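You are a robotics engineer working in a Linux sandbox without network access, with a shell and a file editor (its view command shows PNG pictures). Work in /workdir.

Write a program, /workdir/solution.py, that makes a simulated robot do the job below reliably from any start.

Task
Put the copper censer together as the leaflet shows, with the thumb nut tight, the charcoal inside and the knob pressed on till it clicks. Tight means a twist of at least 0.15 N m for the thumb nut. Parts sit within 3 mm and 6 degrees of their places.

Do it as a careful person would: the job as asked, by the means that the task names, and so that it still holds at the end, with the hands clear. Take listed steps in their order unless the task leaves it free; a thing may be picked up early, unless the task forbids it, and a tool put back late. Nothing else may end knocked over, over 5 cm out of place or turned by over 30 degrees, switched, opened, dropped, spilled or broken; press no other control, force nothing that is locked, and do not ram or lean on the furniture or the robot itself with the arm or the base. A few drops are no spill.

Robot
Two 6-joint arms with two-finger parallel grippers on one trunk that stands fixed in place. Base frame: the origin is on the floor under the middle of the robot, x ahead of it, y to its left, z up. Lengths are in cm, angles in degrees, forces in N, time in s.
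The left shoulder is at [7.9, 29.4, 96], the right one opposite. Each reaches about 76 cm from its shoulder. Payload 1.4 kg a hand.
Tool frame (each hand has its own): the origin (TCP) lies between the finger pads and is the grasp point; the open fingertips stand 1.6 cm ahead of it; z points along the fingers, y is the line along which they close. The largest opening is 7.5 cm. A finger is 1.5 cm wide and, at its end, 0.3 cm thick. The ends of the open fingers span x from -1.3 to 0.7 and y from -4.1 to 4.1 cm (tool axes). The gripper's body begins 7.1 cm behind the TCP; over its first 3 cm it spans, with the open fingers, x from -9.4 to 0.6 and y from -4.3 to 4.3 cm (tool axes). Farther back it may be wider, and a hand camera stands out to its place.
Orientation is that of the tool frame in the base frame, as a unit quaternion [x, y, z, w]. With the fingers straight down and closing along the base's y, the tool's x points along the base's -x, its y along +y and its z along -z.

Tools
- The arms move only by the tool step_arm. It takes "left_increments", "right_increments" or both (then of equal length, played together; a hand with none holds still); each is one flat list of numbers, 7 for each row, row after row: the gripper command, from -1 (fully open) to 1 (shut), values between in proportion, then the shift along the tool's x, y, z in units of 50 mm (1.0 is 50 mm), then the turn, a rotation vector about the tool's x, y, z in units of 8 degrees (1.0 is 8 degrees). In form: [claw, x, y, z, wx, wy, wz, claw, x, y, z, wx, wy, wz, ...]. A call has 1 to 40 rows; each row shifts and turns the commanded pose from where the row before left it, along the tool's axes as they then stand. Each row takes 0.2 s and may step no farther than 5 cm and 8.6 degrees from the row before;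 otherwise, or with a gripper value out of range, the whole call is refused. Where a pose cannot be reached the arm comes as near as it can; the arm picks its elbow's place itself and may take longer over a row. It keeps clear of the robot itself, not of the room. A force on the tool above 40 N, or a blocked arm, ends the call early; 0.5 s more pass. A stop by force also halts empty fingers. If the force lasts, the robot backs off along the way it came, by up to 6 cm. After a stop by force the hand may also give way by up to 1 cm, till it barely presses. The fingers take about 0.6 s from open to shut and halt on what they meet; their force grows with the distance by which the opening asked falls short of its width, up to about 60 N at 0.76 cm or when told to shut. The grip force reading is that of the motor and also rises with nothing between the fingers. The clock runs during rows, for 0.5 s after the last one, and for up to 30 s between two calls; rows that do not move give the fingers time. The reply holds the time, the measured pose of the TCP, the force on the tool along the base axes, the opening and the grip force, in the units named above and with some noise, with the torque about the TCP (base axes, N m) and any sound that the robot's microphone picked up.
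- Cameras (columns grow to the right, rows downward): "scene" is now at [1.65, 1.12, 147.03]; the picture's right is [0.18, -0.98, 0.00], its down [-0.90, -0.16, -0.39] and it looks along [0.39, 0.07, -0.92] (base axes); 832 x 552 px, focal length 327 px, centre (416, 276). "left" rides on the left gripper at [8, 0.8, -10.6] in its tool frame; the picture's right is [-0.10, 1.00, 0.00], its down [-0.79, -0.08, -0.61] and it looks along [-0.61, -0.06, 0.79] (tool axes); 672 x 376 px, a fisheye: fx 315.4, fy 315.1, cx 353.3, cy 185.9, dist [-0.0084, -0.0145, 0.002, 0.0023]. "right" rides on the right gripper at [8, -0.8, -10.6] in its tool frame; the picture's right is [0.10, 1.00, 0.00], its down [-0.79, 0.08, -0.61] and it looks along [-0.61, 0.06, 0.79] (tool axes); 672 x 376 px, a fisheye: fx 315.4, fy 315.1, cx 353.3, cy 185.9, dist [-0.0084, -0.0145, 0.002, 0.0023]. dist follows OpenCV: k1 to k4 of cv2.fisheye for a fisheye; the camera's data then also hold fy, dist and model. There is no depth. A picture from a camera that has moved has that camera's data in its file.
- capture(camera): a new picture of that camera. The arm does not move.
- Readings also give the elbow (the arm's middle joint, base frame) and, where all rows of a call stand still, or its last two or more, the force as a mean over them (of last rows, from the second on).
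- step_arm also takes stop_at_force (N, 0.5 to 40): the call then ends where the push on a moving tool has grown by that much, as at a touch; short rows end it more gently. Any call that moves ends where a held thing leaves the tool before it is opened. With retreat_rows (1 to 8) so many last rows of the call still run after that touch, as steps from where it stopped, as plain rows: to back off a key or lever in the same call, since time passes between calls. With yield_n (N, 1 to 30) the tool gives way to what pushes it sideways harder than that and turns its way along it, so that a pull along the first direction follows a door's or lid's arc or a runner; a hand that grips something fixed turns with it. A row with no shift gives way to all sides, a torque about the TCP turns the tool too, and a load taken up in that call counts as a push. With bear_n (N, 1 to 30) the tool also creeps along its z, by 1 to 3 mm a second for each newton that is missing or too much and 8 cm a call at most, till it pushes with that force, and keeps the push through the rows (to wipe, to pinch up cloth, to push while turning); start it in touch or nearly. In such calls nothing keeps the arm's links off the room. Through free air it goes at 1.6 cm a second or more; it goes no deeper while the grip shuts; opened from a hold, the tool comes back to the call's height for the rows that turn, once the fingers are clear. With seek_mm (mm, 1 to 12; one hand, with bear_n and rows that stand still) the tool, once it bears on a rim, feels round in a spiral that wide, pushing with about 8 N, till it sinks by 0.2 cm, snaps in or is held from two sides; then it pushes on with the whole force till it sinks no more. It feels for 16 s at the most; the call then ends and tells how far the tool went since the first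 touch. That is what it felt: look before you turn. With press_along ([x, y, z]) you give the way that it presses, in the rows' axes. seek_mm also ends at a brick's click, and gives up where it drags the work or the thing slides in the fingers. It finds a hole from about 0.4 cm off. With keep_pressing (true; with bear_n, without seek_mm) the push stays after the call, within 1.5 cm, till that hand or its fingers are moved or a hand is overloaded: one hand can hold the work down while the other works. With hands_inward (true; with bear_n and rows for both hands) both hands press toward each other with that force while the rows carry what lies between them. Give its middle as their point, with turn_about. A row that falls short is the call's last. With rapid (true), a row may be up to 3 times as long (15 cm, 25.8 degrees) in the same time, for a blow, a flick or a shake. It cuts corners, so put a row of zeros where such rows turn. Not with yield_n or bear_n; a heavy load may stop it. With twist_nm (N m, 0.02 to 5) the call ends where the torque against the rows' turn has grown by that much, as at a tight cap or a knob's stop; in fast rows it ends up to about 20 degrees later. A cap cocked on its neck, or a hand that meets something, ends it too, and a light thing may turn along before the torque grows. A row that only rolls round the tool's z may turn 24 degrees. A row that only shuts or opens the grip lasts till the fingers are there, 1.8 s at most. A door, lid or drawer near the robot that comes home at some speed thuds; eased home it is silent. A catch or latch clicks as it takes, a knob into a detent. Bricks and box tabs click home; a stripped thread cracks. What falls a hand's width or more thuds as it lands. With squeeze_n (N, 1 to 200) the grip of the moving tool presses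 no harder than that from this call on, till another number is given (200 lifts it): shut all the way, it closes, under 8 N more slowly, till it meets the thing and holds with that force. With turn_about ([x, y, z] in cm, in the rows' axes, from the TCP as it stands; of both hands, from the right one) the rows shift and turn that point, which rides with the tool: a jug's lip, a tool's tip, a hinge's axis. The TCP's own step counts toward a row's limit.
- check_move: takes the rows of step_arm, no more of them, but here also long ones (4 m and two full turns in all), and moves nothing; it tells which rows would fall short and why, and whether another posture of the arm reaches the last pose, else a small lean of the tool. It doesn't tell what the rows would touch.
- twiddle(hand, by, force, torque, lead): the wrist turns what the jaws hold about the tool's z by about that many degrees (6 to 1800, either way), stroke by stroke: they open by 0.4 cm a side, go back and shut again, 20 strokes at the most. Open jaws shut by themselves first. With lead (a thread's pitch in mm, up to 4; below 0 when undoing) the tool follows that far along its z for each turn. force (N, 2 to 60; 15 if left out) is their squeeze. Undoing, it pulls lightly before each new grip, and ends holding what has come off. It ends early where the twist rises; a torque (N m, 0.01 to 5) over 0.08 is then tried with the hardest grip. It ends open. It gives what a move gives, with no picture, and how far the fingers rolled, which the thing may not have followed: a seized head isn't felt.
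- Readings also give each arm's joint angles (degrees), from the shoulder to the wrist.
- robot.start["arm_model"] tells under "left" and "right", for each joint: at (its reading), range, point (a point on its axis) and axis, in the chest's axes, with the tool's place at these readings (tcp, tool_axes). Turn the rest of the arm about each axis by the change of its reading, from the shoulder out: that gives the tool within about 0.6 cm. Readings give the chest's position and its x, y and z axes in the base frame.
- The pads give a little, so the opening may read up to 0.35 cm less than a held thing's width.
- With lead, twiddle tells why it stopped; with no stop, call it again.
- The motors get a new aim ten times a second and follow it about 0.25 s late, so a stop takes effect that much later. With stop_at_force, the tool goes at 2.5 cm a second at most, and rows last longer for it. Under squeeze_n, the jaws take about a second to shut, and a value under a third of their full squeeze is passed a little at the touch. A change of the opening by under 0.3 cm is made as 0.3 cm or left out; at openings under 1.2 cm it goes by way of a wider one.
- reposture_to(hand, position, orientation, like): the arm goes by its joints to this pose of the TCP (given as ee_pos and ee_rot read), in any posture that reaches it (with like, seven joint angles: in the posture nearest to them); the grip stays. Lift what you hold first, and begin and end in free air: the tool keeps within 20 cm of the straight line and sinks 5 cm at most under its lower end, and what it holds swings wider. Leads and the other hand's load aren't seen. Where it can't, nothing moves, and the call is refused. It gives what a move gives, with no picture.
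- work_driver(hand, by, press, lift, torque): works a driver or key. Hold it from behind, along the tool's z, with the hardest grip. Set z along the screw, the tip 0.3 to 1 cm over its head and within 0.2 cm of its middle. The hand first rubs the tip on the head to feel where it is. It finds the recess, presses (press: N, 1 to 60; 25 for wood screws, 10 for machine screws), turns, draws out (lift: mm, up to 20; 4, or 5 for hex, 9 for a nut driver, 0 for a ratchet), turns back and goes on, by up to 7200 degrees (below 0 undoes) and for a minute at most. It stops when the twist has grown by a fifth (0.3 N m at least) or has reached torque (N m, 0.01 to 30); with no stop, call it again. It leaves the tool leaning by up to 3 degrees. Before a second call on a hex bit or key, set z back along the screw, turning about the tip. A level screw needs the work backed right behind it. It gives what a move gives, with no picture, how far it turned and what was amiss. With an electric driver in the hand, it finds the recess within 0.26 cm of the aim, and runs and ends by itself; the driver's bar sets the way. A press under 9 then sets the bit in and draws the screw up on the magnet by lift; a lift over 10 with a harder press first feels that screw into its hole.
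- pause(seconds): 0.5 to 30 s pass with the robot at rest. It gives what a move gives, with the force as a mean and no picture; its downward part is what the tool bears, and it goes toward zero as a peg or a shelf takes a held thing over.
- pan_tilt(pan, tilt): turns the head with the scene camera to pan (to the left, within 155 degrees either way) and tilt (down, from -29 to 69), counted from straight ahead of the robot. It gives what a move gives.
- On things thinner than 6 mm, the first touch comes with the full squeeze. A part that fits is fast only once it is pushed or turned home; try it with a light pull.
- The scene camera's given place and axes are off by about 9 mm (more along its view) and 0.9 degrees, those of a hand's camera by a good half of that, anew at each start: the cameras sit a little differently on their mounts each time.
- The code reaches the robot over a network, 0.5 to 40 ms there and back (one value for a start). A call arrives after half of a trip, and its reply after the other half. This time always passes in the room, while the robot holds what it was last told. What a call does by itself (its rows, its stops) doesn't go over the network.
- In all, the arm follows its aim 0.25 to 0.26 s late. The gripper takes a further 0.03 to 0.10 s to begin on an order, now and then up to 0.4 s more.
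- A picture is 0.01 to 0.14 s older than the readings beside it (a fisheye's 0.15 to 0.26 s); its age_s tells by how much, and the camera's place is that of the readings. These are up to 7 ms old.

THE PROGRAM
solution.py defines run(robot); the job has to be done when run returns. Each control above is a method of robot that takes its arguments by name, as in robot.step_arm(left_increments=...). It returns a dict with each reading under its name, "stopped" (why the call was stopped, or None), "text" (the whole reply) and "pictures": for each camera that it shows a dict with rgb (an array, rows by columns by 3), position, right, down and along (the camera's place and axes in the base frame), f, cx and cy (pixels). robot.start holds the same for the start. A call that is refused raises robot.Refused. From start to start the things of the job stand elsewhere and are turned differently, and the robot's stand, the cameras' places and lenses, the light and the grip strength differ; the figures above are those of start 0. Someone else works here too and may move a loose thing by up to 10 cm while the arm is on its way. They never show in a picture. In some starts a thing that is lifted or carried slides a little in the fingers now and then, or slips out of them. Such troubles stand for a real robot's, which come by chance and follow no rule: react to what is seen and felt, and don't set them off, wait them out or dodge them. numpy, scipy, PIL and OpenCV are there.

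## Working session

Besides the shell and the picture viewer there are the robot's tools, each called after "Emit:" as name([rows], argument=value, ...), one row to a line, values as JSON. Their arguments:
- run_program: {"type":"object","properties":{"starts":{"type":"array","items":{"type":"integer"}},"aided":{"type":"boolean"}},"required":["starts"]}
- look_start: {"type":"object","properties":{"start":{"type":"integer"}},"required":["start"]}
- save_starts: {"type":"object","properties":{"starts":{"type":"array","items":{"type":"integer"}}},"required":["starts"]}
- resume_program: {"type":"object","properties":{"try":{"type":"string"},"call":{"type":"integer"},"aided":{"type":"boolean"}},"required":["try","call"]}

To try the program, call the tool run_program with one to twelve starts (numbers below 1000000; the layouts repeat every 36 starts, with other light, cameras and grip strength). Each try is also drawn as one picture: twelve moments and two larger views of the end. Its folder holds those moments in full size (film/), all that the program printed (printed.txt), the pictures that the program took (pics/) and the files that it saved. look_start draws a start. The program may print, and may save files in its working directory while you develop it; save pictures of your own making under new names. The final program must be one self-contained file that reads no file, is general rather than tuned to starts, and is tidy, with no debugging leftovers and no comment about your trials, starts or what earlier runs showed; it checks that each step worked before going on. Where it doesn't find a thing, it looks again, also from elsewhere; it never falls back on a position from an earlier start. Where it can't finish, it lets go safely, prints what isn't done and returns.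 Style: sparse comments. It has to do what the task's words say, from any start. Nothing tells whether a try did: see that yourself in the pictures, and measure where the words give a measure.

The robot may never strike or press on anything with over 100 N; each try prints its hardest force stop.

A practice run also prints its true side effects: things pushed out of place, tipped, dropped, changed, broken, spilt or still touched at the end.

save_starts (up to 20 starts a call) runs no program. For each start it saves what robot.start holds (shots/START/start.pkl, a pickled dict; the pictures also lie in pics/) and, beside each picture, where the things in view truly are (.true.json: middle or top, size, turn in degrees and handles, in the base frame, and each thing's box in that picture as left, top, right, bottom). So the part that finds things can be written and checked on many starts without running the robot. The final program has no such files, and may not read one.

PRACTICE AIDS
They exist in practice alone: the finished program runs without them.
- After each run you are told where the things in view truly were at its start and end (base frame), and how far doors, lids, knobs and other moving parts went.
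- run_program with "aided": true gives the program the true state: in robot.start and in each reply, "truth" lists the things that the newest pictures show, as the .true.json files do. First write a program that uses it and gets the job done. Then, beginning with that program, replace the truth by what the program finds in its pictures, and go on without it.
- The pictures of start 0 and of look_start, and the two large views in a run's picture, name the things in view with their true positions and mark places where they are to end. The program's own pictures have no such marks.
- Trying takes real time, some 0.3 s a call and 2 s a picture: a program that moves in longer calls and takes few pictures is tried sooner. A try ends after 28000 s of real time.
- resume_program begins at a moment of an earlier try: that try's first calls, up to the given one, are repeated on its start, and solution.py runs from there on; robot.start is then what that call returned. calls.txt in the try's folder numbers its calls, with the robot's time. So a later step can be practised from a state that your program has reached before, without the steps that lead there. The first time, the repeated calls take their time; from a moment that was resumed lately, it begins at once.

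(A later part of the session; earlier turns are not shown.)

```bash
cd /workdir; cat dev/bench.py dev/plan.py
```

```text
class Part(Body):
    def __init__(self, name, at, fitted=False, spare=0.0):
        super().__init__(SHAPES[name], at)
        self.name, self.fitted, self.spare = name, fitted or name == 'foot', spare
        self.doubt, self.lost, self.stray = 2.0, False, np.zeros(2)


class Bench:
    """What is known of the parts, and the ways of looking at them."""

    def __init__(self, robot):
        self.link = Link(robot)
        self.arms = self.link.arms
        self.parts = {name: Part(name, TABLE * UP) for name in BY_SIZE}
        for part in self.parts.values():
            part.lost = True
        self.scene_shift, self.bounds, self.leeway, self.twists = np.zeros(3), None, 0, []

    def standing(self):
        return [self.parts[name] for name in SEATS if not self.parts[name].lost]

    def others(self, part):
        return [other for other in self.standing() if other is not part]

    def groups(self):
        """The censer as far as it is built, then each loose part."""
        stack = [part for part in self.standing() if part.fitted]
        return [stack] * bool(stack) + [[part] for part in self.standing() if not part.fitted]

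    def scene(self, tilt=57):
        self.link.call('pan_tilt', pan=0, tilt=tilt)
        cam = Camera(self.link.call('capture', camera='scene')['pictures']['scene'])
        cam.at = cam.at + self.scene_shift
        cam.grey = table_colour(cam)
        cam.looks, cam.hidden = materials(cam, cam.grey), np.zeros(cam.rgb.shape[:2], np.float32)
        return cam

    def picture(self, arm):
        """A picture of the hand's camera, with the tool's pose."""
        arm.rest()
        cam = Camera(self.link.call('capture', camera=arm.name)['pictures'][arm.name])
        p, R, axes, _ = arm.chain(arm.q)
        if arm.mount is None:
            offset, contrast = find_mount(cam, p, R, arm.width)
            if contrast < 0.25:
                raise Trouble(f'the {arm.name} camera does not show its fingers')
            arm.mount = ((cam.at - p) @ R, R.T @ cam.R, offset)
        place, facing, offset = arm.mount
        R = cam.R @ facing.T
        p, R = cam.at - R @ place + arm.shift, turn(arm.twist @ axes[3:]) @ R
        cam.at, cam.R = p + R @ (place + offset), R @ facing
        if arm.grey is None:
            arm.grey = table_colour(cam)
        cam.looks, cam.hidden = materials(cam, arm.grey), finger_mask(cam, p, R, arm.width)
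        return cam, p, R

    def look(self, arm, wanted=None, ignored=None):
        """Fit the hand's true pose, the held part and the places of the parts in view; gives the parts seen."""
        cam, p, R = self.picture(arm)
        gone = np.linalg.norm(arm.p - arm.seen_from)
        arm.doubt = arm.doubt + np.diag(np.r_[[0.05 + 0.008 * gone] * 3, [np.radians(0.3 + 0.025 * gone)] * 3] ** 2)
        arm.seen_from = arm.p
        if arm.load:
            self.check_hold(arm, cam, p, R)
        held = [arm.hold.moved(R, p)] if arm.load else []
        found = []
        for group in self.groups():
            group = [part for part in group if part is not ignored]
            middle = np.mean([part.middle() for part in group], 0)
            far = np.linalg.norm(middle - cam.at)
            if far < 48 and unit(middle - cam.at) @ cam.R[:, 2] > 0.45:
                blur = np.sqrt(group[0].doubt ** 2 + arm.doubt[0, 0] + arm.doubt[3, 3] * far ** 2)
                reach = np.clip(2.5 * blur, 2.5 if wanted in group else 1.0, 4.5)
                others = [part for part in self.standing() if part not in group] + held
                score, shift = search(cam, group, reach, others, (0.95, 1.0, 1.05) if blur > 0.8 else (1.0,))
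                dbg('   search', group[-1].name, score and round(score, 2), shift, round(reach, 1))
                if score and score > (0.5 if group[0].shape.solid else 0.35):
                    found.append((group, middle, shift))
        seen = self.fit_view(arm, cam, p, found, held)
        arm.view = cam
        dbg_look(self, arm, cam, seen)
        return seen

    def fit_view(self, arm, cam, p, found, held):
        """Least squares for the hand's pose (six numbers) and each found group's place on the table (two each)."""
        n = 6 + 2 * len(found)
        prior = np.diag(np.r_[np.zeros(6), np.repeat([group[0].doubt ** -2 for group, _, _ in found], 2)])
        prior[:6, :6] = np.linalg.inv(arm.doubt)

        def rows(i, X, G):
            J = np.zeros((len(G), n))
            J[:, :6], J[:, 6 + 2 * i:8 + 2 * i] = -np.c_[G, np.cross(X - p, G)], G[:, :2]
            return J

        H, g = prior.copy(), np.zeros(n)
        for i, (_, middle, shift) in enumerate(found):
            G = Body(None, middle, middle + shift - cam.at).axes().T * [[1], [1], [0.08]]
            G *= cam.f[0] / np.linalg.norm(middle - cam.at) / 1.5
            J = rows(i, middle, G)
            H, g = H + J.T @ J, g + J.T @ G @ shift
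        x, at, R, shares = np.linalg.solve(H, g), cam.at, cam.R, []
        for reach in (6, 4, 3, 2, 2, 0):
            cam.at, cam.R = p + x[:3] + turn(x[3:6]) @ (at - p), turn(x[3:6]) @ R
            if not reach:
                break
            bodies = {part: Body(part.shape, part.at, part.up) for part in self.standing()}
            for i, (group, _, _) in enumerate(found):
                for part in group:
                    bodies[part].at[:2] += x[6 + 2 * i:8 + 2 * i]
            front = [body.moved(turn(x[3:6]), p + x[:3] - turn(x[3:6]) @ p) for body in held]
            H, g, shares = prior.copy(), -prior @ x, []
            for i, (group, _, _) in enumerate(found):
                fits = []
                for part in group:
                    others = [body for other, body in bodies.items() if other is not part] + front
                    X, G, offset, weight, share = evidence(cam, bodies[part], others, reach)
                    J = rows(i, X, G)
                    H, g = H + J.T @ (J * weight[:, None]), g + J.T @ (weight * offset)
                    fits.append((share, len(X) + 1e-6))
                shares.append(np.average(*np.array(fits).T[:1], weights=np.array(fits)[:, 1]))
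            x = x + np.linalg.solve(H, g)
        dbg('   fit', x[:3], np.degrees(x[3:6]), ' '.join(f'{f[0][-1].name}:{s:.2f}' for f, s in zip(found, shares)))
        if min(shares, default=1) < 0.3:
            cam.at, cam.R = at, R
            return self.fit_view(arm, cam, p, [f for f, s in zip(found, shares) if s > min(shares)], held)
        arm.correct(x[:3], x[3:6])
        arm.doubt = np.linalg.inv(H)[:6, :6]
        for i, (group, _, _) in enumerate(found):
            for part in group:
                part.at[:2] += x[6 + 2 * i:8 + 2 * i]
                part.doubt = 0.5
        return [part for group, _, _ in found for part in group]

    def check_hold(self, arm, cam, p, R):
        """Fit the held part in the fingers. After the first look, only a clearly better fit counts as a slide."""
        body, others = arm.hold.moved(R, p), self.standing()
        if body.shape.mark and body.at[2] < TABLE + SEATS[arm.load.name] + 3.5 and \
                np.linalg.norm((body.at - self.parts['foot'].at)[:2]) < 5:
            return
        points = max((~match(cam, body, others, 2)[4]).sum(), 15)

        def score(fit):
            return on_edges(*match(cam, fit, others, 2)[2:]) / points

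        best, near = body, fit_body(cam, body, others, 0.1, 1.5)[0]
        dbg('   hold', round(score(body), 2), round(score(near), 2), (near.at - body.at) @ R, np.degrees(near.up - body.up) @ R)
        if score(near) > max(score(body) + 0.25 * arm.hold_seen, 0.35):
            best = near
        if score(near) < 0.7:
            pad, (across, closing, _) = p + R @ PAD, R.T
            starts = [body.moved(np.eye(3), search(cam, [body], 1.2, others, (0.95, 1.0, 1.05))[1])]
            starts += [body.moved(Q, pad - Q @ pad) for Q in map(turn, 0.15 * np.array([across, -across, closing, -closing]))]
            slid = max((fit_body(cam, start, others, 0.6, 8, (10, 7, 5, 3, 2, 2))[0] for start in starts), key=score)
            dbg('   hold again', round(score(slid), 2), (slid.at - body.at) @ R, np.degrees(slid.up - body.up) @ R)
            if score(slid) > max(score(near) + 0.15, 0.55) and np.linalg.norm(slid.middle() - body.middle()) < 1.6:
                best = slid
        arm.hold, arm.hold_seen = best.moved(R.T, -R.T @ p), True


Grip = namedtuple('Grip', 'height opening squeeze width weight lean most_lean release')
GRIPS = {'foot': Grip(5.2, 3.5, 60, 0.55, 8, 15, 45, 0.6),
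         'stem': Grip(3.3, 5.0, 60, 2.7, 0.2, 15, 28, 0.6),
         'dish': Grip(0.9, 7.5, 40, 5.55, 0.5, 15, 28, 0.6),
         'bowl': Grip(4.0, 2.6, 60, 0.45, 1.5, 15, 28, 0.6),
         'nut': Grip(1.1, 4.8, 50, 2.6, 0.5, 10, 18, 0.7),
         'pan': Grip(2.6, 7.2, 20, 4.9, 0.8, 15, 28, 0.45),
         'disc': Grip(1.3, 5.4, 10, 3.2, 0.1, 15, 22, 0.4),
         'lid': Grip(4.9, 4.0, 50, 1.6, 1.5, 15, 28, 0.6),
         'knob': Grip(1.3, 4.6, 60, 2.35, 0.1, 10, 20, 0.6)}
PAD, TIP = np.array([[0.0, 0.0, 1.0], [0.7, 0.0, 1.6]])
RIM, RIM_SLOPE, NUT_REACH = 4.5, 11, 49.5
FINGER_BALLS = np.array([[0.3, 0.15, 1.3, 0.35], [0.2, 0.25, 0.2, 0.5], [-1.0, 0.25, 0.0, 0.45], [0.0, 0.5, -1.5, 0.8],
                         [-2.3, 0.5, -1.5, 0.7], [-0.4, 0.9, -3.5, 1.2], [-4.0, 0.9, -3.5, 1.1], [-0.8, 1.4, -6.0, 1.6],
                         [-4.0, 1.4, -6.0, 1.6], [-6.5, 1.4, -6.0, 1.5]])
BODY_BALLS = np.array([[x, y, -8.7, 1.7] for x in (-1.0, -4.4, -7.8) for y in (-2.8, 0, 2.8)]
                      + [[8.8, 0, -11.6, 3.2], [4.0, 0, -11.5, 2.0]])


def grasp_pose(name, at, yaw, lean, side):
    """The tool's pose to hold a part that stands at `at`; the bowl is pinched by its rim, on the left or right."""
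    R = attitude(yaw, lean, -RIM_SLOPE * side)
    return at + UP * GRIPS[name].height + side * RIM * attitude(yaw, 0)[:, 1] - R @ PAD, R


def least_lean(arm, p):
    """How far the tool has to lean for the arm to reach these points with ease."""
    lean = np.radians(np.arange(0, 61))
    out = np.linalg.norm(p[..., :2] - arm.base, axis=-1)[..., None] + 4.3 * np.cos(lean) - 24.1 * np.sin(lean) - 2
    up = p[..., 2:] + 24.1 * np.cos(lean) + 4.3 * np.sin(lean) - 96
    return (np.hypot(out, up) > 48.6).sum(-1)


def hand_balls(width, hold=None):
    finger = FINGER_BALLS + [0, width / 2, 0, 0]
    balls = [finger, finger * [1, -1, 1, 1], BODY_BALLS]
    if hold is not None:
        for share in (0.5, 1.0):
            balls.append(np.c_[hold.at + ring(12) @ hold.axes().T * hold.shape.radius * share, np.full(12, 0.1)])
    return np.vstack(balls)


def posts(bodies):
    """Upright cylinders (x, y, radius, top) that enclose the bodies."""
    out = []
    for body in bodies:
        (x, y, z), radius = body.at, body.shape.radius + body.spare
        out += [[x, y, radius, z + body.shape.height]] if body.shape.solid else \
            [[x, y, radius, z + SEATS['stem']], [x, y, 0.3 + body.spare, z + body.shape.height]]
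    return np.array(out).reshape(-1, 4)


def room(p, R, balls, bodies, leaflet):
    """The least gap between the hand and the bodies, the leaflet, the robot's shelf and the table, for one or many poses."""
    c = p[..., None, :] + balls[:, :3] @ np.swapaxes(R, -1, -2)
    gaps = [np.where((c[..., 1] > leaflet[1]) & (c[..., 1] < leaflet[2]),
                     0.92 * (leaflet[0] - c[..., 0]) + 0.39 * (c[..., 2] - TABLE), 99),
            np.hypot(np.maximum(c[..., 0] - 16, 0), np.maximum(np.abs(c[..., 2] - 87) - 4, 0)),
            np.where(balls[:, 2] < -3, c[..., 2] - TABLE + 1, 99)]
    for x, y, radius, top in posts(bodies):
        aside, above = np.hypot(c[..., 0] - x, c[..., 1] - y) - radius, c[..., 2] - top
        gaps.append(np.where((aside > 0) & (above > 0), np.hypot(aside, above), np.maximum(aside, above)))
    return (np.min(gaps, 0) - balls[:, 3]).min(-1)


Route = namedtuple('Route', 'cost arm lean side yaw end_yaw end')
EXTRA_MOVE, HOPELESS = 25, 1000


class Planner(Bench):
    """Chooses the arm, the grasp and the places on the table."""

    def best_yaw(self, arm, name, at, lean, side, bodies, rise):
        """The cheapest clear heading for holding a part at `at` and up to `rise` above: (cost, yaw), or None."""
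        if least_lean(arm, grasp_pose(name, at + UP * rise, arm.heading(at), lean, side)[0]) > lean + 2:
            return None
        options, balls = [], hand_balls(GRIPS[name].opening)
        for twist in (0, 12, -12, 25, -25, 40, -40, 60, -60, 85, -85):
            p, R = grasp_pose(name, at, arm.heading(at) + twist, lean, side)
            gap = room(p + UP * [[0], [5]], R, balls, bodies, self.bounds[2]).min()
            if gap > 0.3:
                options.append((0.3 * abs(twist) + 20 * max(1.5 - gap, 0), twist, p, R))
            if gap > 1.5:
                break
        for cost, twist, p, R in sorted(options, key=lambda option: option[0]):
            q = arm.ik(p, R, spare=2)
            if q is not None and arm.ik(p + UP * rise, R, q, spare=1) is not None:
                return cost, arm.heading(at) + twist
        return None

    def route(self, part, start, end, bodies):
        """The best way for one hand to take a part from `start` to `end`, on the table or on the censer; or None."""
        grip, best, on_censer = GRIPS[part.name], None, end[2] > TABLE + 1
        most = grip.most_lean + self.leeway if on_censer else 47 + self.leeway // 2
        rise = max(ROD - SEATS[part.name], 0) + 1.5 if on_censer else 2.0
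        for lean in [*range(grip.lean, most, 4), most]:
            cost = lean + 0.08 * max(lean - 23, 0) ** 2
            for arm in self.arms:
                if part.name == 'nut' and on_censer and np.linalg.norm(end[:2] - arm.base) > NUT_REACH + self.leeway / 10:
                    continue
                for side in (1, -1) if part.name == 'bowl' else (0,):
                    if best and best.cost < cost:
                        return best
                    first = self.best_yaw(arm, part.name, start, lean, side, bodies, 2.0)
                    last = first and self.best_yaw(arm, part.name, end, lean, side,
                                                   [body for body in bodies if not (on_censer and body.fitted)], rise)
                    if last and (not best or cost + first[0] + 2 * last[0] < best.cost):
                        best = Route(cost + first[0] + 2 * last[0], arm, lean, side, first[1], last[1], end)
        return best

    def spots(self, part, bodies):
        """Places on the table for a part, and their gaps to each of the bodies."""
        front, (low, high), leaflet = self.bounds
        radius = part.shape.radius
        xs, ys = np.arange(max(front + radius + 1.5, 30), 64, 1.0), np.arange(low + radius, high - radius, 1.0)
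        spots = np.stack(np.meshgrid(xs, ys, [TABLE]), -1).reshape(-1, 3)
        spots = spots[spots[:, 0] + radius + 3 < leaflet[0]]
        gaps = [np.linalg.norm((spots - body.at)[:, :2], axis=1) - radius - body.shape.radius - body.spare * (not body.fitted)
                for body in bodies]
        return spots, np.array(gaps).reshape(len(bodies), len(spots))

    def staging(self, part, site, now, then):
        """A route to a place from where one hand can take the part on to the censer, costed with that; or None."""
        grip, seat, best = GRIPS[part.name], site + UP * SEATS[part.name], None
        spots, gaps = self.spots(part, now + then)
        leans, taking, giving = (np.array([least_lean(arm, at + UP * (grip.height + 4)) for arm in self.arms])
                                 for at in (spots, part.at[None], seat[None]))
        onward, gap = np.maximum(leans, giving).min(0), gaps.min(0)
        cost = np.maximum(np.maximum(leans, taking).min(0), grip.lean) + np.maximum(onward, grip.lean)
        cost = cost + 4 * np.maximum(6 - gap, 0) + 2 * np.maximum(16 - np.linalg.norm(spots - site, axis=1), 0)
        cost += 0.1 * np.linalg.norm(spots - part.at, axis=1)
        cost[(gap < 1.8) | (onward > grip.most_lean + self.leeway)] = np.inf
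        for _ in range(15):
            if cost.min(initial=np.inf) > (best.cost - EXTRA_MOVE - 8 if best else HOPELESS):
                break
            k = cost.argmin()
            last = self.route(part, spots[k], seat, then)
            first = last and self.route(part, part.at, spots[k], now)
            total = first and first.cost + last.cost + 4 * max(6 - gap[k], 0) + EXTRA_MOVE
            if first and (not best or total < best.cost):
                best = first._replace(cost=total)
            cost[np.linalg.norm(spots - spots[k], axis=1) < 3] = np.inf
        return best

    def next_move(self, part, site, bodies):
        """The route straight to the censer, or to a better place first; None if there is neither."""
        direct = self.route(part, part.at, site + UP * SEATS[part.name], bodies)
        if direct and direct.cost < 75:
            return direct
        return min(filter(None, [direct, self.staging(part, site, bodies, bodies)]), key=lambda r: r.cost, default=None)

    def unblocking_move(self, part, site):
        """A loose part that keeps this one from the censer, with the route that takes it away; or None."""
        for other in sorted(self.others(part), key=lambda other: np.linalg.norm(other.at - part.at)):
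            route = not other.fitted and self.next_move(part, site, [body for body in self.others(part) if body is not other])
            if route:
                kept_clear = [Part(part.name, np.r_[at[:2], TABLE], spare=3) for at in (part.at, route.end)]
                away = self.staging(other, site, self.others(other), self.others(other) + kept_clear)
                if away:
                    return other, away
        return None

    def at_turn(self, part, site):
        """What will stand on the table when it is this part's turn; the censer with room to spare."""
        earlier = list(SEATS)[:list(SEATS).index(part.name)]
        stack = [Part(name, site + UP * SEATS[name], fitted=True, spare=1.2) for name in earlier]
        return stack + [other for other in self.others(part) if other.name not in earlier]

    def clearing_moves(self, site):
        """The moves that bring the foot to the site and leave no part barred by the growing censer, with their cost."""
        foot, cost, moves = self.parts['foot'], 0, []
        before = {part: part.at for part in self.standing()}
        loose = [part for part in self.standing() if not part.fitted]
        barring = [part for part in loose if np.linalg.norm(part.at - site) < foot.shape.radius + part.shape.radius + 1.2]
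        for part in barring + [foot] + [part for part in loose if part not in barring]:
            then = self.at_turn(part, site)
            if part is foot:
                if np.linalg.norm(site - foot.at) < 1:
                    continue
                route = self.route(foot, foot.at, site, self.others(foot))
                cost += EXTRA_MOVE
            else:
                route = part not in barring and self.next_move(part, site, then)
                if route:
                    cost += route.cost
                    continue
                route = self.staging(part, site, self.others(part), then)
            cost += route.cost if route else HOPELESS * (1 + (part is foot or part in barring))
            if route:
                moves.append((part, route))
                part.at = route.end
        for part, at in before.items():
            part.at = at
        return cost, moves

    def choose_site(self):
        """Where to build: the likeliest places are each thought through to the end of the job."""
        foot = self.parts['foot']
        spots, gaps = self.spots(foot, self.others(foot))
        spots, gaps = np.vstack([foot.at, spots]), np.c_[np.full(len(gaps), 9), gaps]
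        far = np.array([np.linalg.norm(spots[:, :2] - arm.base, axis=1) for arm in self.arms])
        strain = 4 * np.maximum(36 - far.min(0), 0) + 5 * np.maximum(far.min(0) - 44, 0)
        strain[far.min(0) > NUT_REACH - 1.5] += HOPELESS
        promise = strain + 2 * np.clip(far.max(0) - 46, 0, 20) + (40 * (gaps < 1.2) + 1.5 * np.clip(4 - gaps, 0, 3)).sum(0)
        promise[0] = strain[0] - 100
        best = (np.inf, foot.at)
        for _ in range(14):
            k = promise.argmin()
            best = min(best, (strain[k] + self.clearing_moves(spots[k])[0], spots[k]), key=lambda b: b[0])
            promise[np.linalg.norm(spots - spots[k], axis=1) < 3] = np.inf
        return best[1]
```

```bash
cd /workdir; cat dev/hands.py dev/dbg.py
```

```text
class Handler(Planner):
    """Takes parts up and puts them down."""

    def find(self, cam, groups):
        """Search a picture for lost groups of parts; gives those that it does not show."""
        for group in list(groups):
            at = find_on_table(cam, group, self.standing())
            if at is not None:
                shift = at - group[0].at
                for part in group:
                    part.at, part.doubt, part.lost = part.at + shift, 2.0 if self.bounds is None else 1.0, False
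                dbg('found', group[0].name, at, (at - true_at(group[0].name))[:2] if group[0].name in TRUTH else '')
        return [group for group in groups if group[0].lost]

    def survey(self):
        """Park both arms and find the parts in the scene picture; the hands look for what that does not show."""
        for arm in self.arms:
            self.park(arm)
        cam = self.scene()
        for group in self.groups():
            score = search(cam, group, 1.2, [part for part in self.standing() if part not in group])[0]
            dbg('   still', group[0].name, score)
            for part in group:
                part.lost = group[0].doubt > 3 or (score is not None and score < 0.4)
        lost = [part for part in self.parts.values() if part.lost and all(arm.load is not part for arm in self.arms)]
        groups = [[part for part in lost if part.fitted]] * self.parts['foot'].lost + [[part] for part in lost if not part.fitted]
        groups = self.find(cam, groups)
        if groups:
            groups = self.find(self.scene(50), groups)
        if self.bounds is None and self.standing():
            self.bounds = find_bounds(cam, self.standing())
        for aside in (14, 30, 0) if self.bounds else ():
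            for arm in self.arms:
                if groups:
                    self.overlook(arm, aside)
                    groups = self.find(arm.view, groups)
        if groups:
            raise Trouble('cannot find the ' + ', the '.join(NAMES[group[0].name] for group in groups))

    def overlook(self, arm, aside):
        """Look over the table with a hand's camera."""
        middle = np.array([self.bounds[0] + 15, np.mean(self.bounds[1]), TABLE])
        top = max(part.top() for part in self.parts.values())
        p = np.array([min(middle[0] - 8, 40), middle[1] * 0.5 + arm.side * aside, max(TABLE + 19, top + 8)])
        self.travel(arm, p, attitude(arm.heading(middle), 16))
        self.look(arm)

    def get_bearings(self):
        """Find the parts, then look with each hand's camera, which also shows how far the scene camera is off."""
        self.survey()
        sighted = {part: part.at.copy() for part in self.standing() if part.doubt > 1}
        for arm in self.arms:
            self.overlook(arm, 9)
        shift = np.median([part.at - at for part, at in sighted.items()] or [np.zeros(3)], 0)
        front, span, leaflet = self.bounds
        self.bounds = (front + shift[0], np.add(span, shift[1]), np.add(leaflet, shift[[0, 1, 1]]))
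        self.scene_shift = self.scene_shift + shift
        dbg('bounds', self.bounds, shift)

    def park(self, arm):
        p = np.array([20.0, arm.side * 50, 100])
        if np.linalg.norm(arm.p - p) > 5:
            if self.bounds is None:
                arm.follow(arm.sweep(arm.ik(p, attitude(arm.heading(p), 15))))
            else:
                self.travel(arm, p, attitude(arm.heading(p), 15), 4.0)

    def within_reach(self, arm, p, R):
        """The pose, leaning further out where the arm would not reach it otherwise."""
        out, across, _ = attitude(arm.heading(p), 0).T * [[-1], [1], [1]]
        more = max(least_lean(arm, p) - np.degrees(np.arcsin(R[:, 2] @ out)), 0)
        if arm.ik(p, R, arm.q, spare=1) is not None:
            return p, R
        for extra in np.arange(more, more + 25, 4):
            if arm.ik(p, turn(-np.radians(extra) * across) @ R, spare=1) is not None:
                return p, turn(-np.radians(extra) * across) @ R
        return p, R

    def travel(self, arm, p, R, step=2.5):
        """Go to a pose by the lowest way that is clear."""
        for other in self.arms:
            if other is not arm and np.linalg.norm(p[:2] - [20, arm.side * 50]) > 5:
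                self.park(other)
        balls = hand_balls(max(arm.width, FULL_OPEN * (1 - arm.claw) / 2), arm.hold)
        (p, R), best = self.within_reach(arm, p, R), None
        for z in np.arange(min(arm.p[2], p[2]), max(TABLE + 33, p[2] + 1), 2.0):
            start, end = (np.r_[at[:2], max(z, at[2])] for at in (arm.p, p))
            rise = arm.way(*self.within_reach(arm, start, arm.R), 2.0) if start[2] > arm.p[2] + 0.1 else [arm.q]
            over = arm.ik(*self.within_reach(arm, end, R))
            if rise is None or over is None:
                continue
            across = arm.sweep(over, step, rise[-1])
            sink = arm.way(p, R, 1.5, over) if end[2] > p[2] + 0.1 else []
            if sink is None:
                continue
            ps, Rs = (np.array(v) for v in zip(*map(arm.fk, arm.sweep(over, 1.0, rise[-1]))))
            gaps = np.minimum(room(ps, Rs, balls, self.standing(), self.bounds[2]),
                              (ps[:, 2:] + Rs[:, 2] @ balls[:, :3].T - balls[:, 3]).min(1) - TABLE)
            margin = np.min(gaps - np.clip(0.6 + 0.3 * np.linalg.norm(ps - p, axis=1), 0, 2.5))
            if not best or margin > best[0]:
                best = (margin, rise + across + sink)
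            if margin > 0:
                break
        if not best or best[0] < -2.5:
            raise Trouble(f'the {arm.name} arm has no clear way to {np.round(p)}')
        dbg('travel', arm.name, p, 'z', z, 'margin', round(best[0], 1), len(best[1]))
        arm.follow(best[1])
        dbg('   at', arm.p - p, np.degrees(turn_of(arm.R @ R.T)), 'sag', arm.sag)

    def sight(self, arm, part, ignored=None):
        if part not in self.look(arm, part, ignored):
            next(group for group in self.groups() if part in group)[0].doubt = 5.0
            raise Trouble(f'the {NAMES[part.name]} is not where it was')

    def grasp(self, part, route):
        arm, grip = route.arm, GRIPS[part.name]

        def pose(above):
            return grasp_pose(part.name, part.at + UP * above, route.yaw, route.lean, route.side)

        dbg('PICK', part.name, route[2:], arm.name)
        clear = part.shape.height - grip.height + 0.8
        arm.claw = 1 - 2 * (grip.opening if part.at[2] < TABLE + 1 else grip.width + 1.2) / FULL_OPEN
        self.travel(arm, *pose(clear + 3.5))
        self.sight(arm, part)
        arm.go(*self.within_reach(arm, *pose(clear + 0.5)))
        self.sight(arm, part)
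        arm.go(*pose(0.1), step=0.7)
        self.sight(arm, part)
        p, R = pose(0)
        dbg('   miss', arm.p - p)
        if np.linalg.norm((arm.p - p)[:2]) > 0.7:
            arm.go(p, R, step=0.5)
        arm.place(PAD, p + R @ PAD, 0.15, 0.22)
        dbg('   miss', arm.p - p)
        arm.grip(0, grip.squeeze, 6)
        dbg('   width', arm.width, 'moved', arm.p - p)
        if abs(arm.width - grip.width) > 0.3:
            raise Trouble(f'the fingers missed the {NAMES[part.name]}')
        part.lost, part.fitted = True, part.name == 'foot'
        arm.load, arm.hold, arm.style = part, part.moved(arm.R.T, -arm.R.T @ arm.p), (route.lean, route.side)
        arm.hold_seen = False
        arm.bear(grip.weight)
        if not route.side:
            arm.hold.at[1] -= arm.hold.point(grip.height)[1]

    def pick(self, part, route):
        arm = route.arm
        self.grasp(part, route)
        p, R = self.within_reach(arm, arm.p + UP * 2.0, arm.R)
        for _ in range(5):
            arm.go(p, R, step=1.0)
            dbg('   lift', arm.p - p, arm.sag)
            if arm.p[2] > p[2] - 0.7:
                break
        self.look(arm)

    def holding_pose(self, arm, at, yaw):
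        """The tool's pose that has the held part stand upright at `at`."""
        lean, side = arm.style
        R = attitude(yaw, lean, -RIM_SLOPE * side)
        R = turn(np.cross(R @ arm.hold.up, UP)) @ R
        return at - R @ arm.hold.at, R

    def let_go(self, arm, gap):
        """Let the support take the weight, then open by `gap` on either side."""
        part = arm.load
        arm.bear(0)
        arm.press(PAD, 0)
        part.at[:2], part.doubt, part.lost = arm.held().at[:2], 0.5, False
        arm.load = arm.hold = None
        arm.grip(min(arm.width + 2 * gap, FULL_OPEN), rows=4)

    def withdraw(self, arm, part):
        """Rise from a part; at first by the shoulder alone, so that the fingers do not stray sideways."""
        top = max(other.top() for other in self.standing()
                  if np.linalg.norm((other.at - part.at)[:2]) < 1)
        arm.dip(PAD, min(arm.spot(PAD)[2] + 1.6, part.top() + 1.0))
        arm.go(*self.within_reach(arm, np.r_[arm.p[:2], max(top + 3.2, arm.p[2] + 1.0)], arm.R), step=1.0)

    def lower(self, arm, at, yaw, step=0.6, pushes=4):
        """Lower the held part till it rests at `at`; gives how far it stays above that."""
        arm.go(*self.holding_pose(arm, at - UP * 0.15, yaw), step=step, free=False)
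        for _ in range(pushes):
            dbg('   lower', arm.held().at - at)
            if arm.held().at[2] < at[2] + 0.05:
                break
            arm.push(-0.4 * UP)
        return arm.held().at[2] - at[2]

    def shift_part(self, part, route):
        self.pick(part, route)
        self.put_down(route.arm, route.end, route.end_yaw)

    def put_down(self, arm, spot, yaw):
        part = arm.load
        self.travel(arm, *self.holding_pose(arm, spot + UP * 2.0, yaw))
        self.look(arm)
        self.lower(arm, spot, yaw)
        self.look(arm)
        part.at[2] = TABLE
        self.let_go(arm, 0.6)
        self.withdraw(arm, part)
        self.sight(arm, part)

    def put_aside(self, arm):
        """Stand what the hand holds on the roomiest place that it reaches."""
        part, (lean, side) = arm.load, arm.style
        others = self.standing()
        spots, gaps = self.spots(part, others)
        cost = 3 * np.maximum(least_lean(arm, spots + UP * 9) - lean, 0) - np.minimum(gaps.min(0), 7)
        for spot in spots[np.argsort(cost + 0.02 * np.abs(np.linalg.norm(spots[:, :2] - arm.base, axis=1) - 42))[:200:4]]:
            way = self.best_yaw(arm, part.name, spot, lean, side, others, 2.0)
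            if way:
                return self.put_down(arm, spot, way[1])
        raise Trouble(f'there is no room for the {NAMES[part.name]}')

import pickle, time
np.set_printoptions(precision=2, suppress=True, linewidth=200)
LOG = []
TRUTH = {}
_call = Link.call
def _logged(self, control, **k):
    r = _call(self, control, **k)
    LOG.append(dict(n=len(LOG)+1, control=control, args=k, reply={a: b for a, b in r.items() if a != 'pictures'},
                    arms={a.name: dict(q=a.q.copy(), aim=a.aim.copy(), p=a.p.copy(), R=a.R.copy(), w=a.width, sag=a.sag.copy()) for a in self.arms}))
    extra = {a: b for a, b in r.items() if a not in self.robot.start and a not in ('taken', 'truth', 'pictures', 'text', 'stopped') and 'allow a turn' not in a and 'mean force' not in a and a != 'stops so far' and not a.startswith('stopped in')}
    if r.get('stopped') or extra: dbg('  !', control, r.get('stopped'), extra)
    if r.get('truth'):
        TRUTH.clear(); TRUTH.update(truth(r))
    return r
Link.call = _logged
def savelog(): pickle.dump(LOG, open('log.pkl', 'wb'))
def truth(r): return {t['name'].split()[-1]: t for t in r['truth']}
_F = open('dbg.txt', 'w')
def dbg(*a): print(len(LOG), *a, file=_F, flush=True)
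def true_at(n): t = TRUTH[n]; return np.r_[t['centre'][:2], t['foot_top_z'][0]]
def dbg_look(bench, arm, cam, seen):
    bodies = list(seen) + ([arm.held()] if arm.load else [])
    LOG[-1]['look'] = dict(at=cam.at, R=cam.R, grey=arm.grey, p=arm.p, Rt=arm.R, w=arm.width, load=arm.load and arm.load.name,
        bodies={q.name: (q.at.copy(), q.up.copy()) for q in bench.standing()}, held=arm.load and (arm.held().at, arm.held().up), seen=[q.name for q in seen])
    msg = ''
    if arm.load and arm.load.name in TRUTH:
        n = arm.load.name; b = arm.held(); t = TRUTH[n]
        e = b.point(b.shape.height/2) - t['centre']
        msg = f"held {n} at {b.at} up {np.degrees(b.up[:2])} tilt {np.degrees(np.arccos(min(b.up[2],1))):.1f}/{t['tilt']} err {e}"
        if n != 'foot' and 'foot' in TRUTH: msg += f" rel-foot est {b.at[:2]-bench.parts['foot'].at[:2]} err {e[:2]-(bench.parts['foot'].at-true_at('foot'))[:2]}"
    dbg('LOOK', arm.name, 'p', arm.p, 'shift', arm.shift, 'twist', np.degrees(arm.twist), ' '.join(f"{q.name}{(q.at-true_at(q.name))[:2]}" if q.name in TRUTH else q.name for q in seen), msg)
    im = (255*(cam.rgb/255)**.75).astype(np.uint8); im = cv2.resize(im, None, fx=2, fy=2, interpolation=cv2.INTER_CUBIC)
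    allb = bench.standing() + bodies[len(seen):]
    for b in allb:
        if unit(b.at-cam.at) @ cam.R[:, 2] < .4: continue
        col = (255, 0, 255) if b not in bench.standing() else (0, 255, 255) if b in seen else (255, 0, 0)
        for u in b.outline(cam, [o for o in allb if o is not b], 4)[1]:
            cv2.circle(im, tuple(int(v*16) for v in u*2+.5), 14, col, -1, cv2.LINE_AA, 4)
    cv2.imwrite(f'look{len(LOG):03d}.jpg', im[::-1, ::-1, ::-1], [cv2.IMWRITE_JPEG_QUALITY, 88])
def checkpoint(B):
    d = dict(B={k: v for k, v in B.__dict__.items() if k not in ('link', 'arms', 'parts')},
             parts={n: {k: v for k, v in p.__dict__.items() if k != 'shape'} for n, p in B.parts.items()},
             arms=[{k: (v.name if k == 'load' and v else (v.at, v.up) if k == 'hold' and v else v) for k, v in a.__dict__.items() if k not in ('link', 'view')} for a in B.arms])
    pickle.dump(d, open(f'ckpt{len(LOG):03d}.pkl', 'wb')); dbg('CHECKPOINT')
def restore(robot):
    import base64
    d = pickle.loads(base64.b64decode(CKPT)); B = Builder.__new__(Builder); B.__dict__.update(d['B'])
    L = B.link = Link.__new__(Link); L.robot, L.state, L.heard = robot, robot.start, ''
    B.parts = {}
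    for n, v in d['parts'].items(): B.parts[n] = Part(n, v['at']); B.parts[n].__dict__.update(v)
    B.arms = L.arms = []
    for v in d['arms']:
        a = Arm.__new__(Arm); a.__dict__.update(v); a.link = L; B.arms.append(a)
        if a.load: a.load = B.parts[a.load]; a.hold = Body(a.load.shape, *a.hold)
    LOG.extend([{}]*CKPT_N)
    return B
def tell(n, base):
    if n not in TRUTH or base not in TRUTH: return ''
    t, b = TRUTH[n], TRUTH[base]
    return f"TRUE {n} off {np.subtract(t['centre'][:2], b['centre'][:2]).round(2)} z {t['centre'][2] - SHAPES[n].height / 2 - TABLE - SEATS[n]:.2f} tilt {t['tilt']} rel {(t['yaw'] - b['yaw']) % 360:.0f} base yaw {b['yaw']:.0f}"
```

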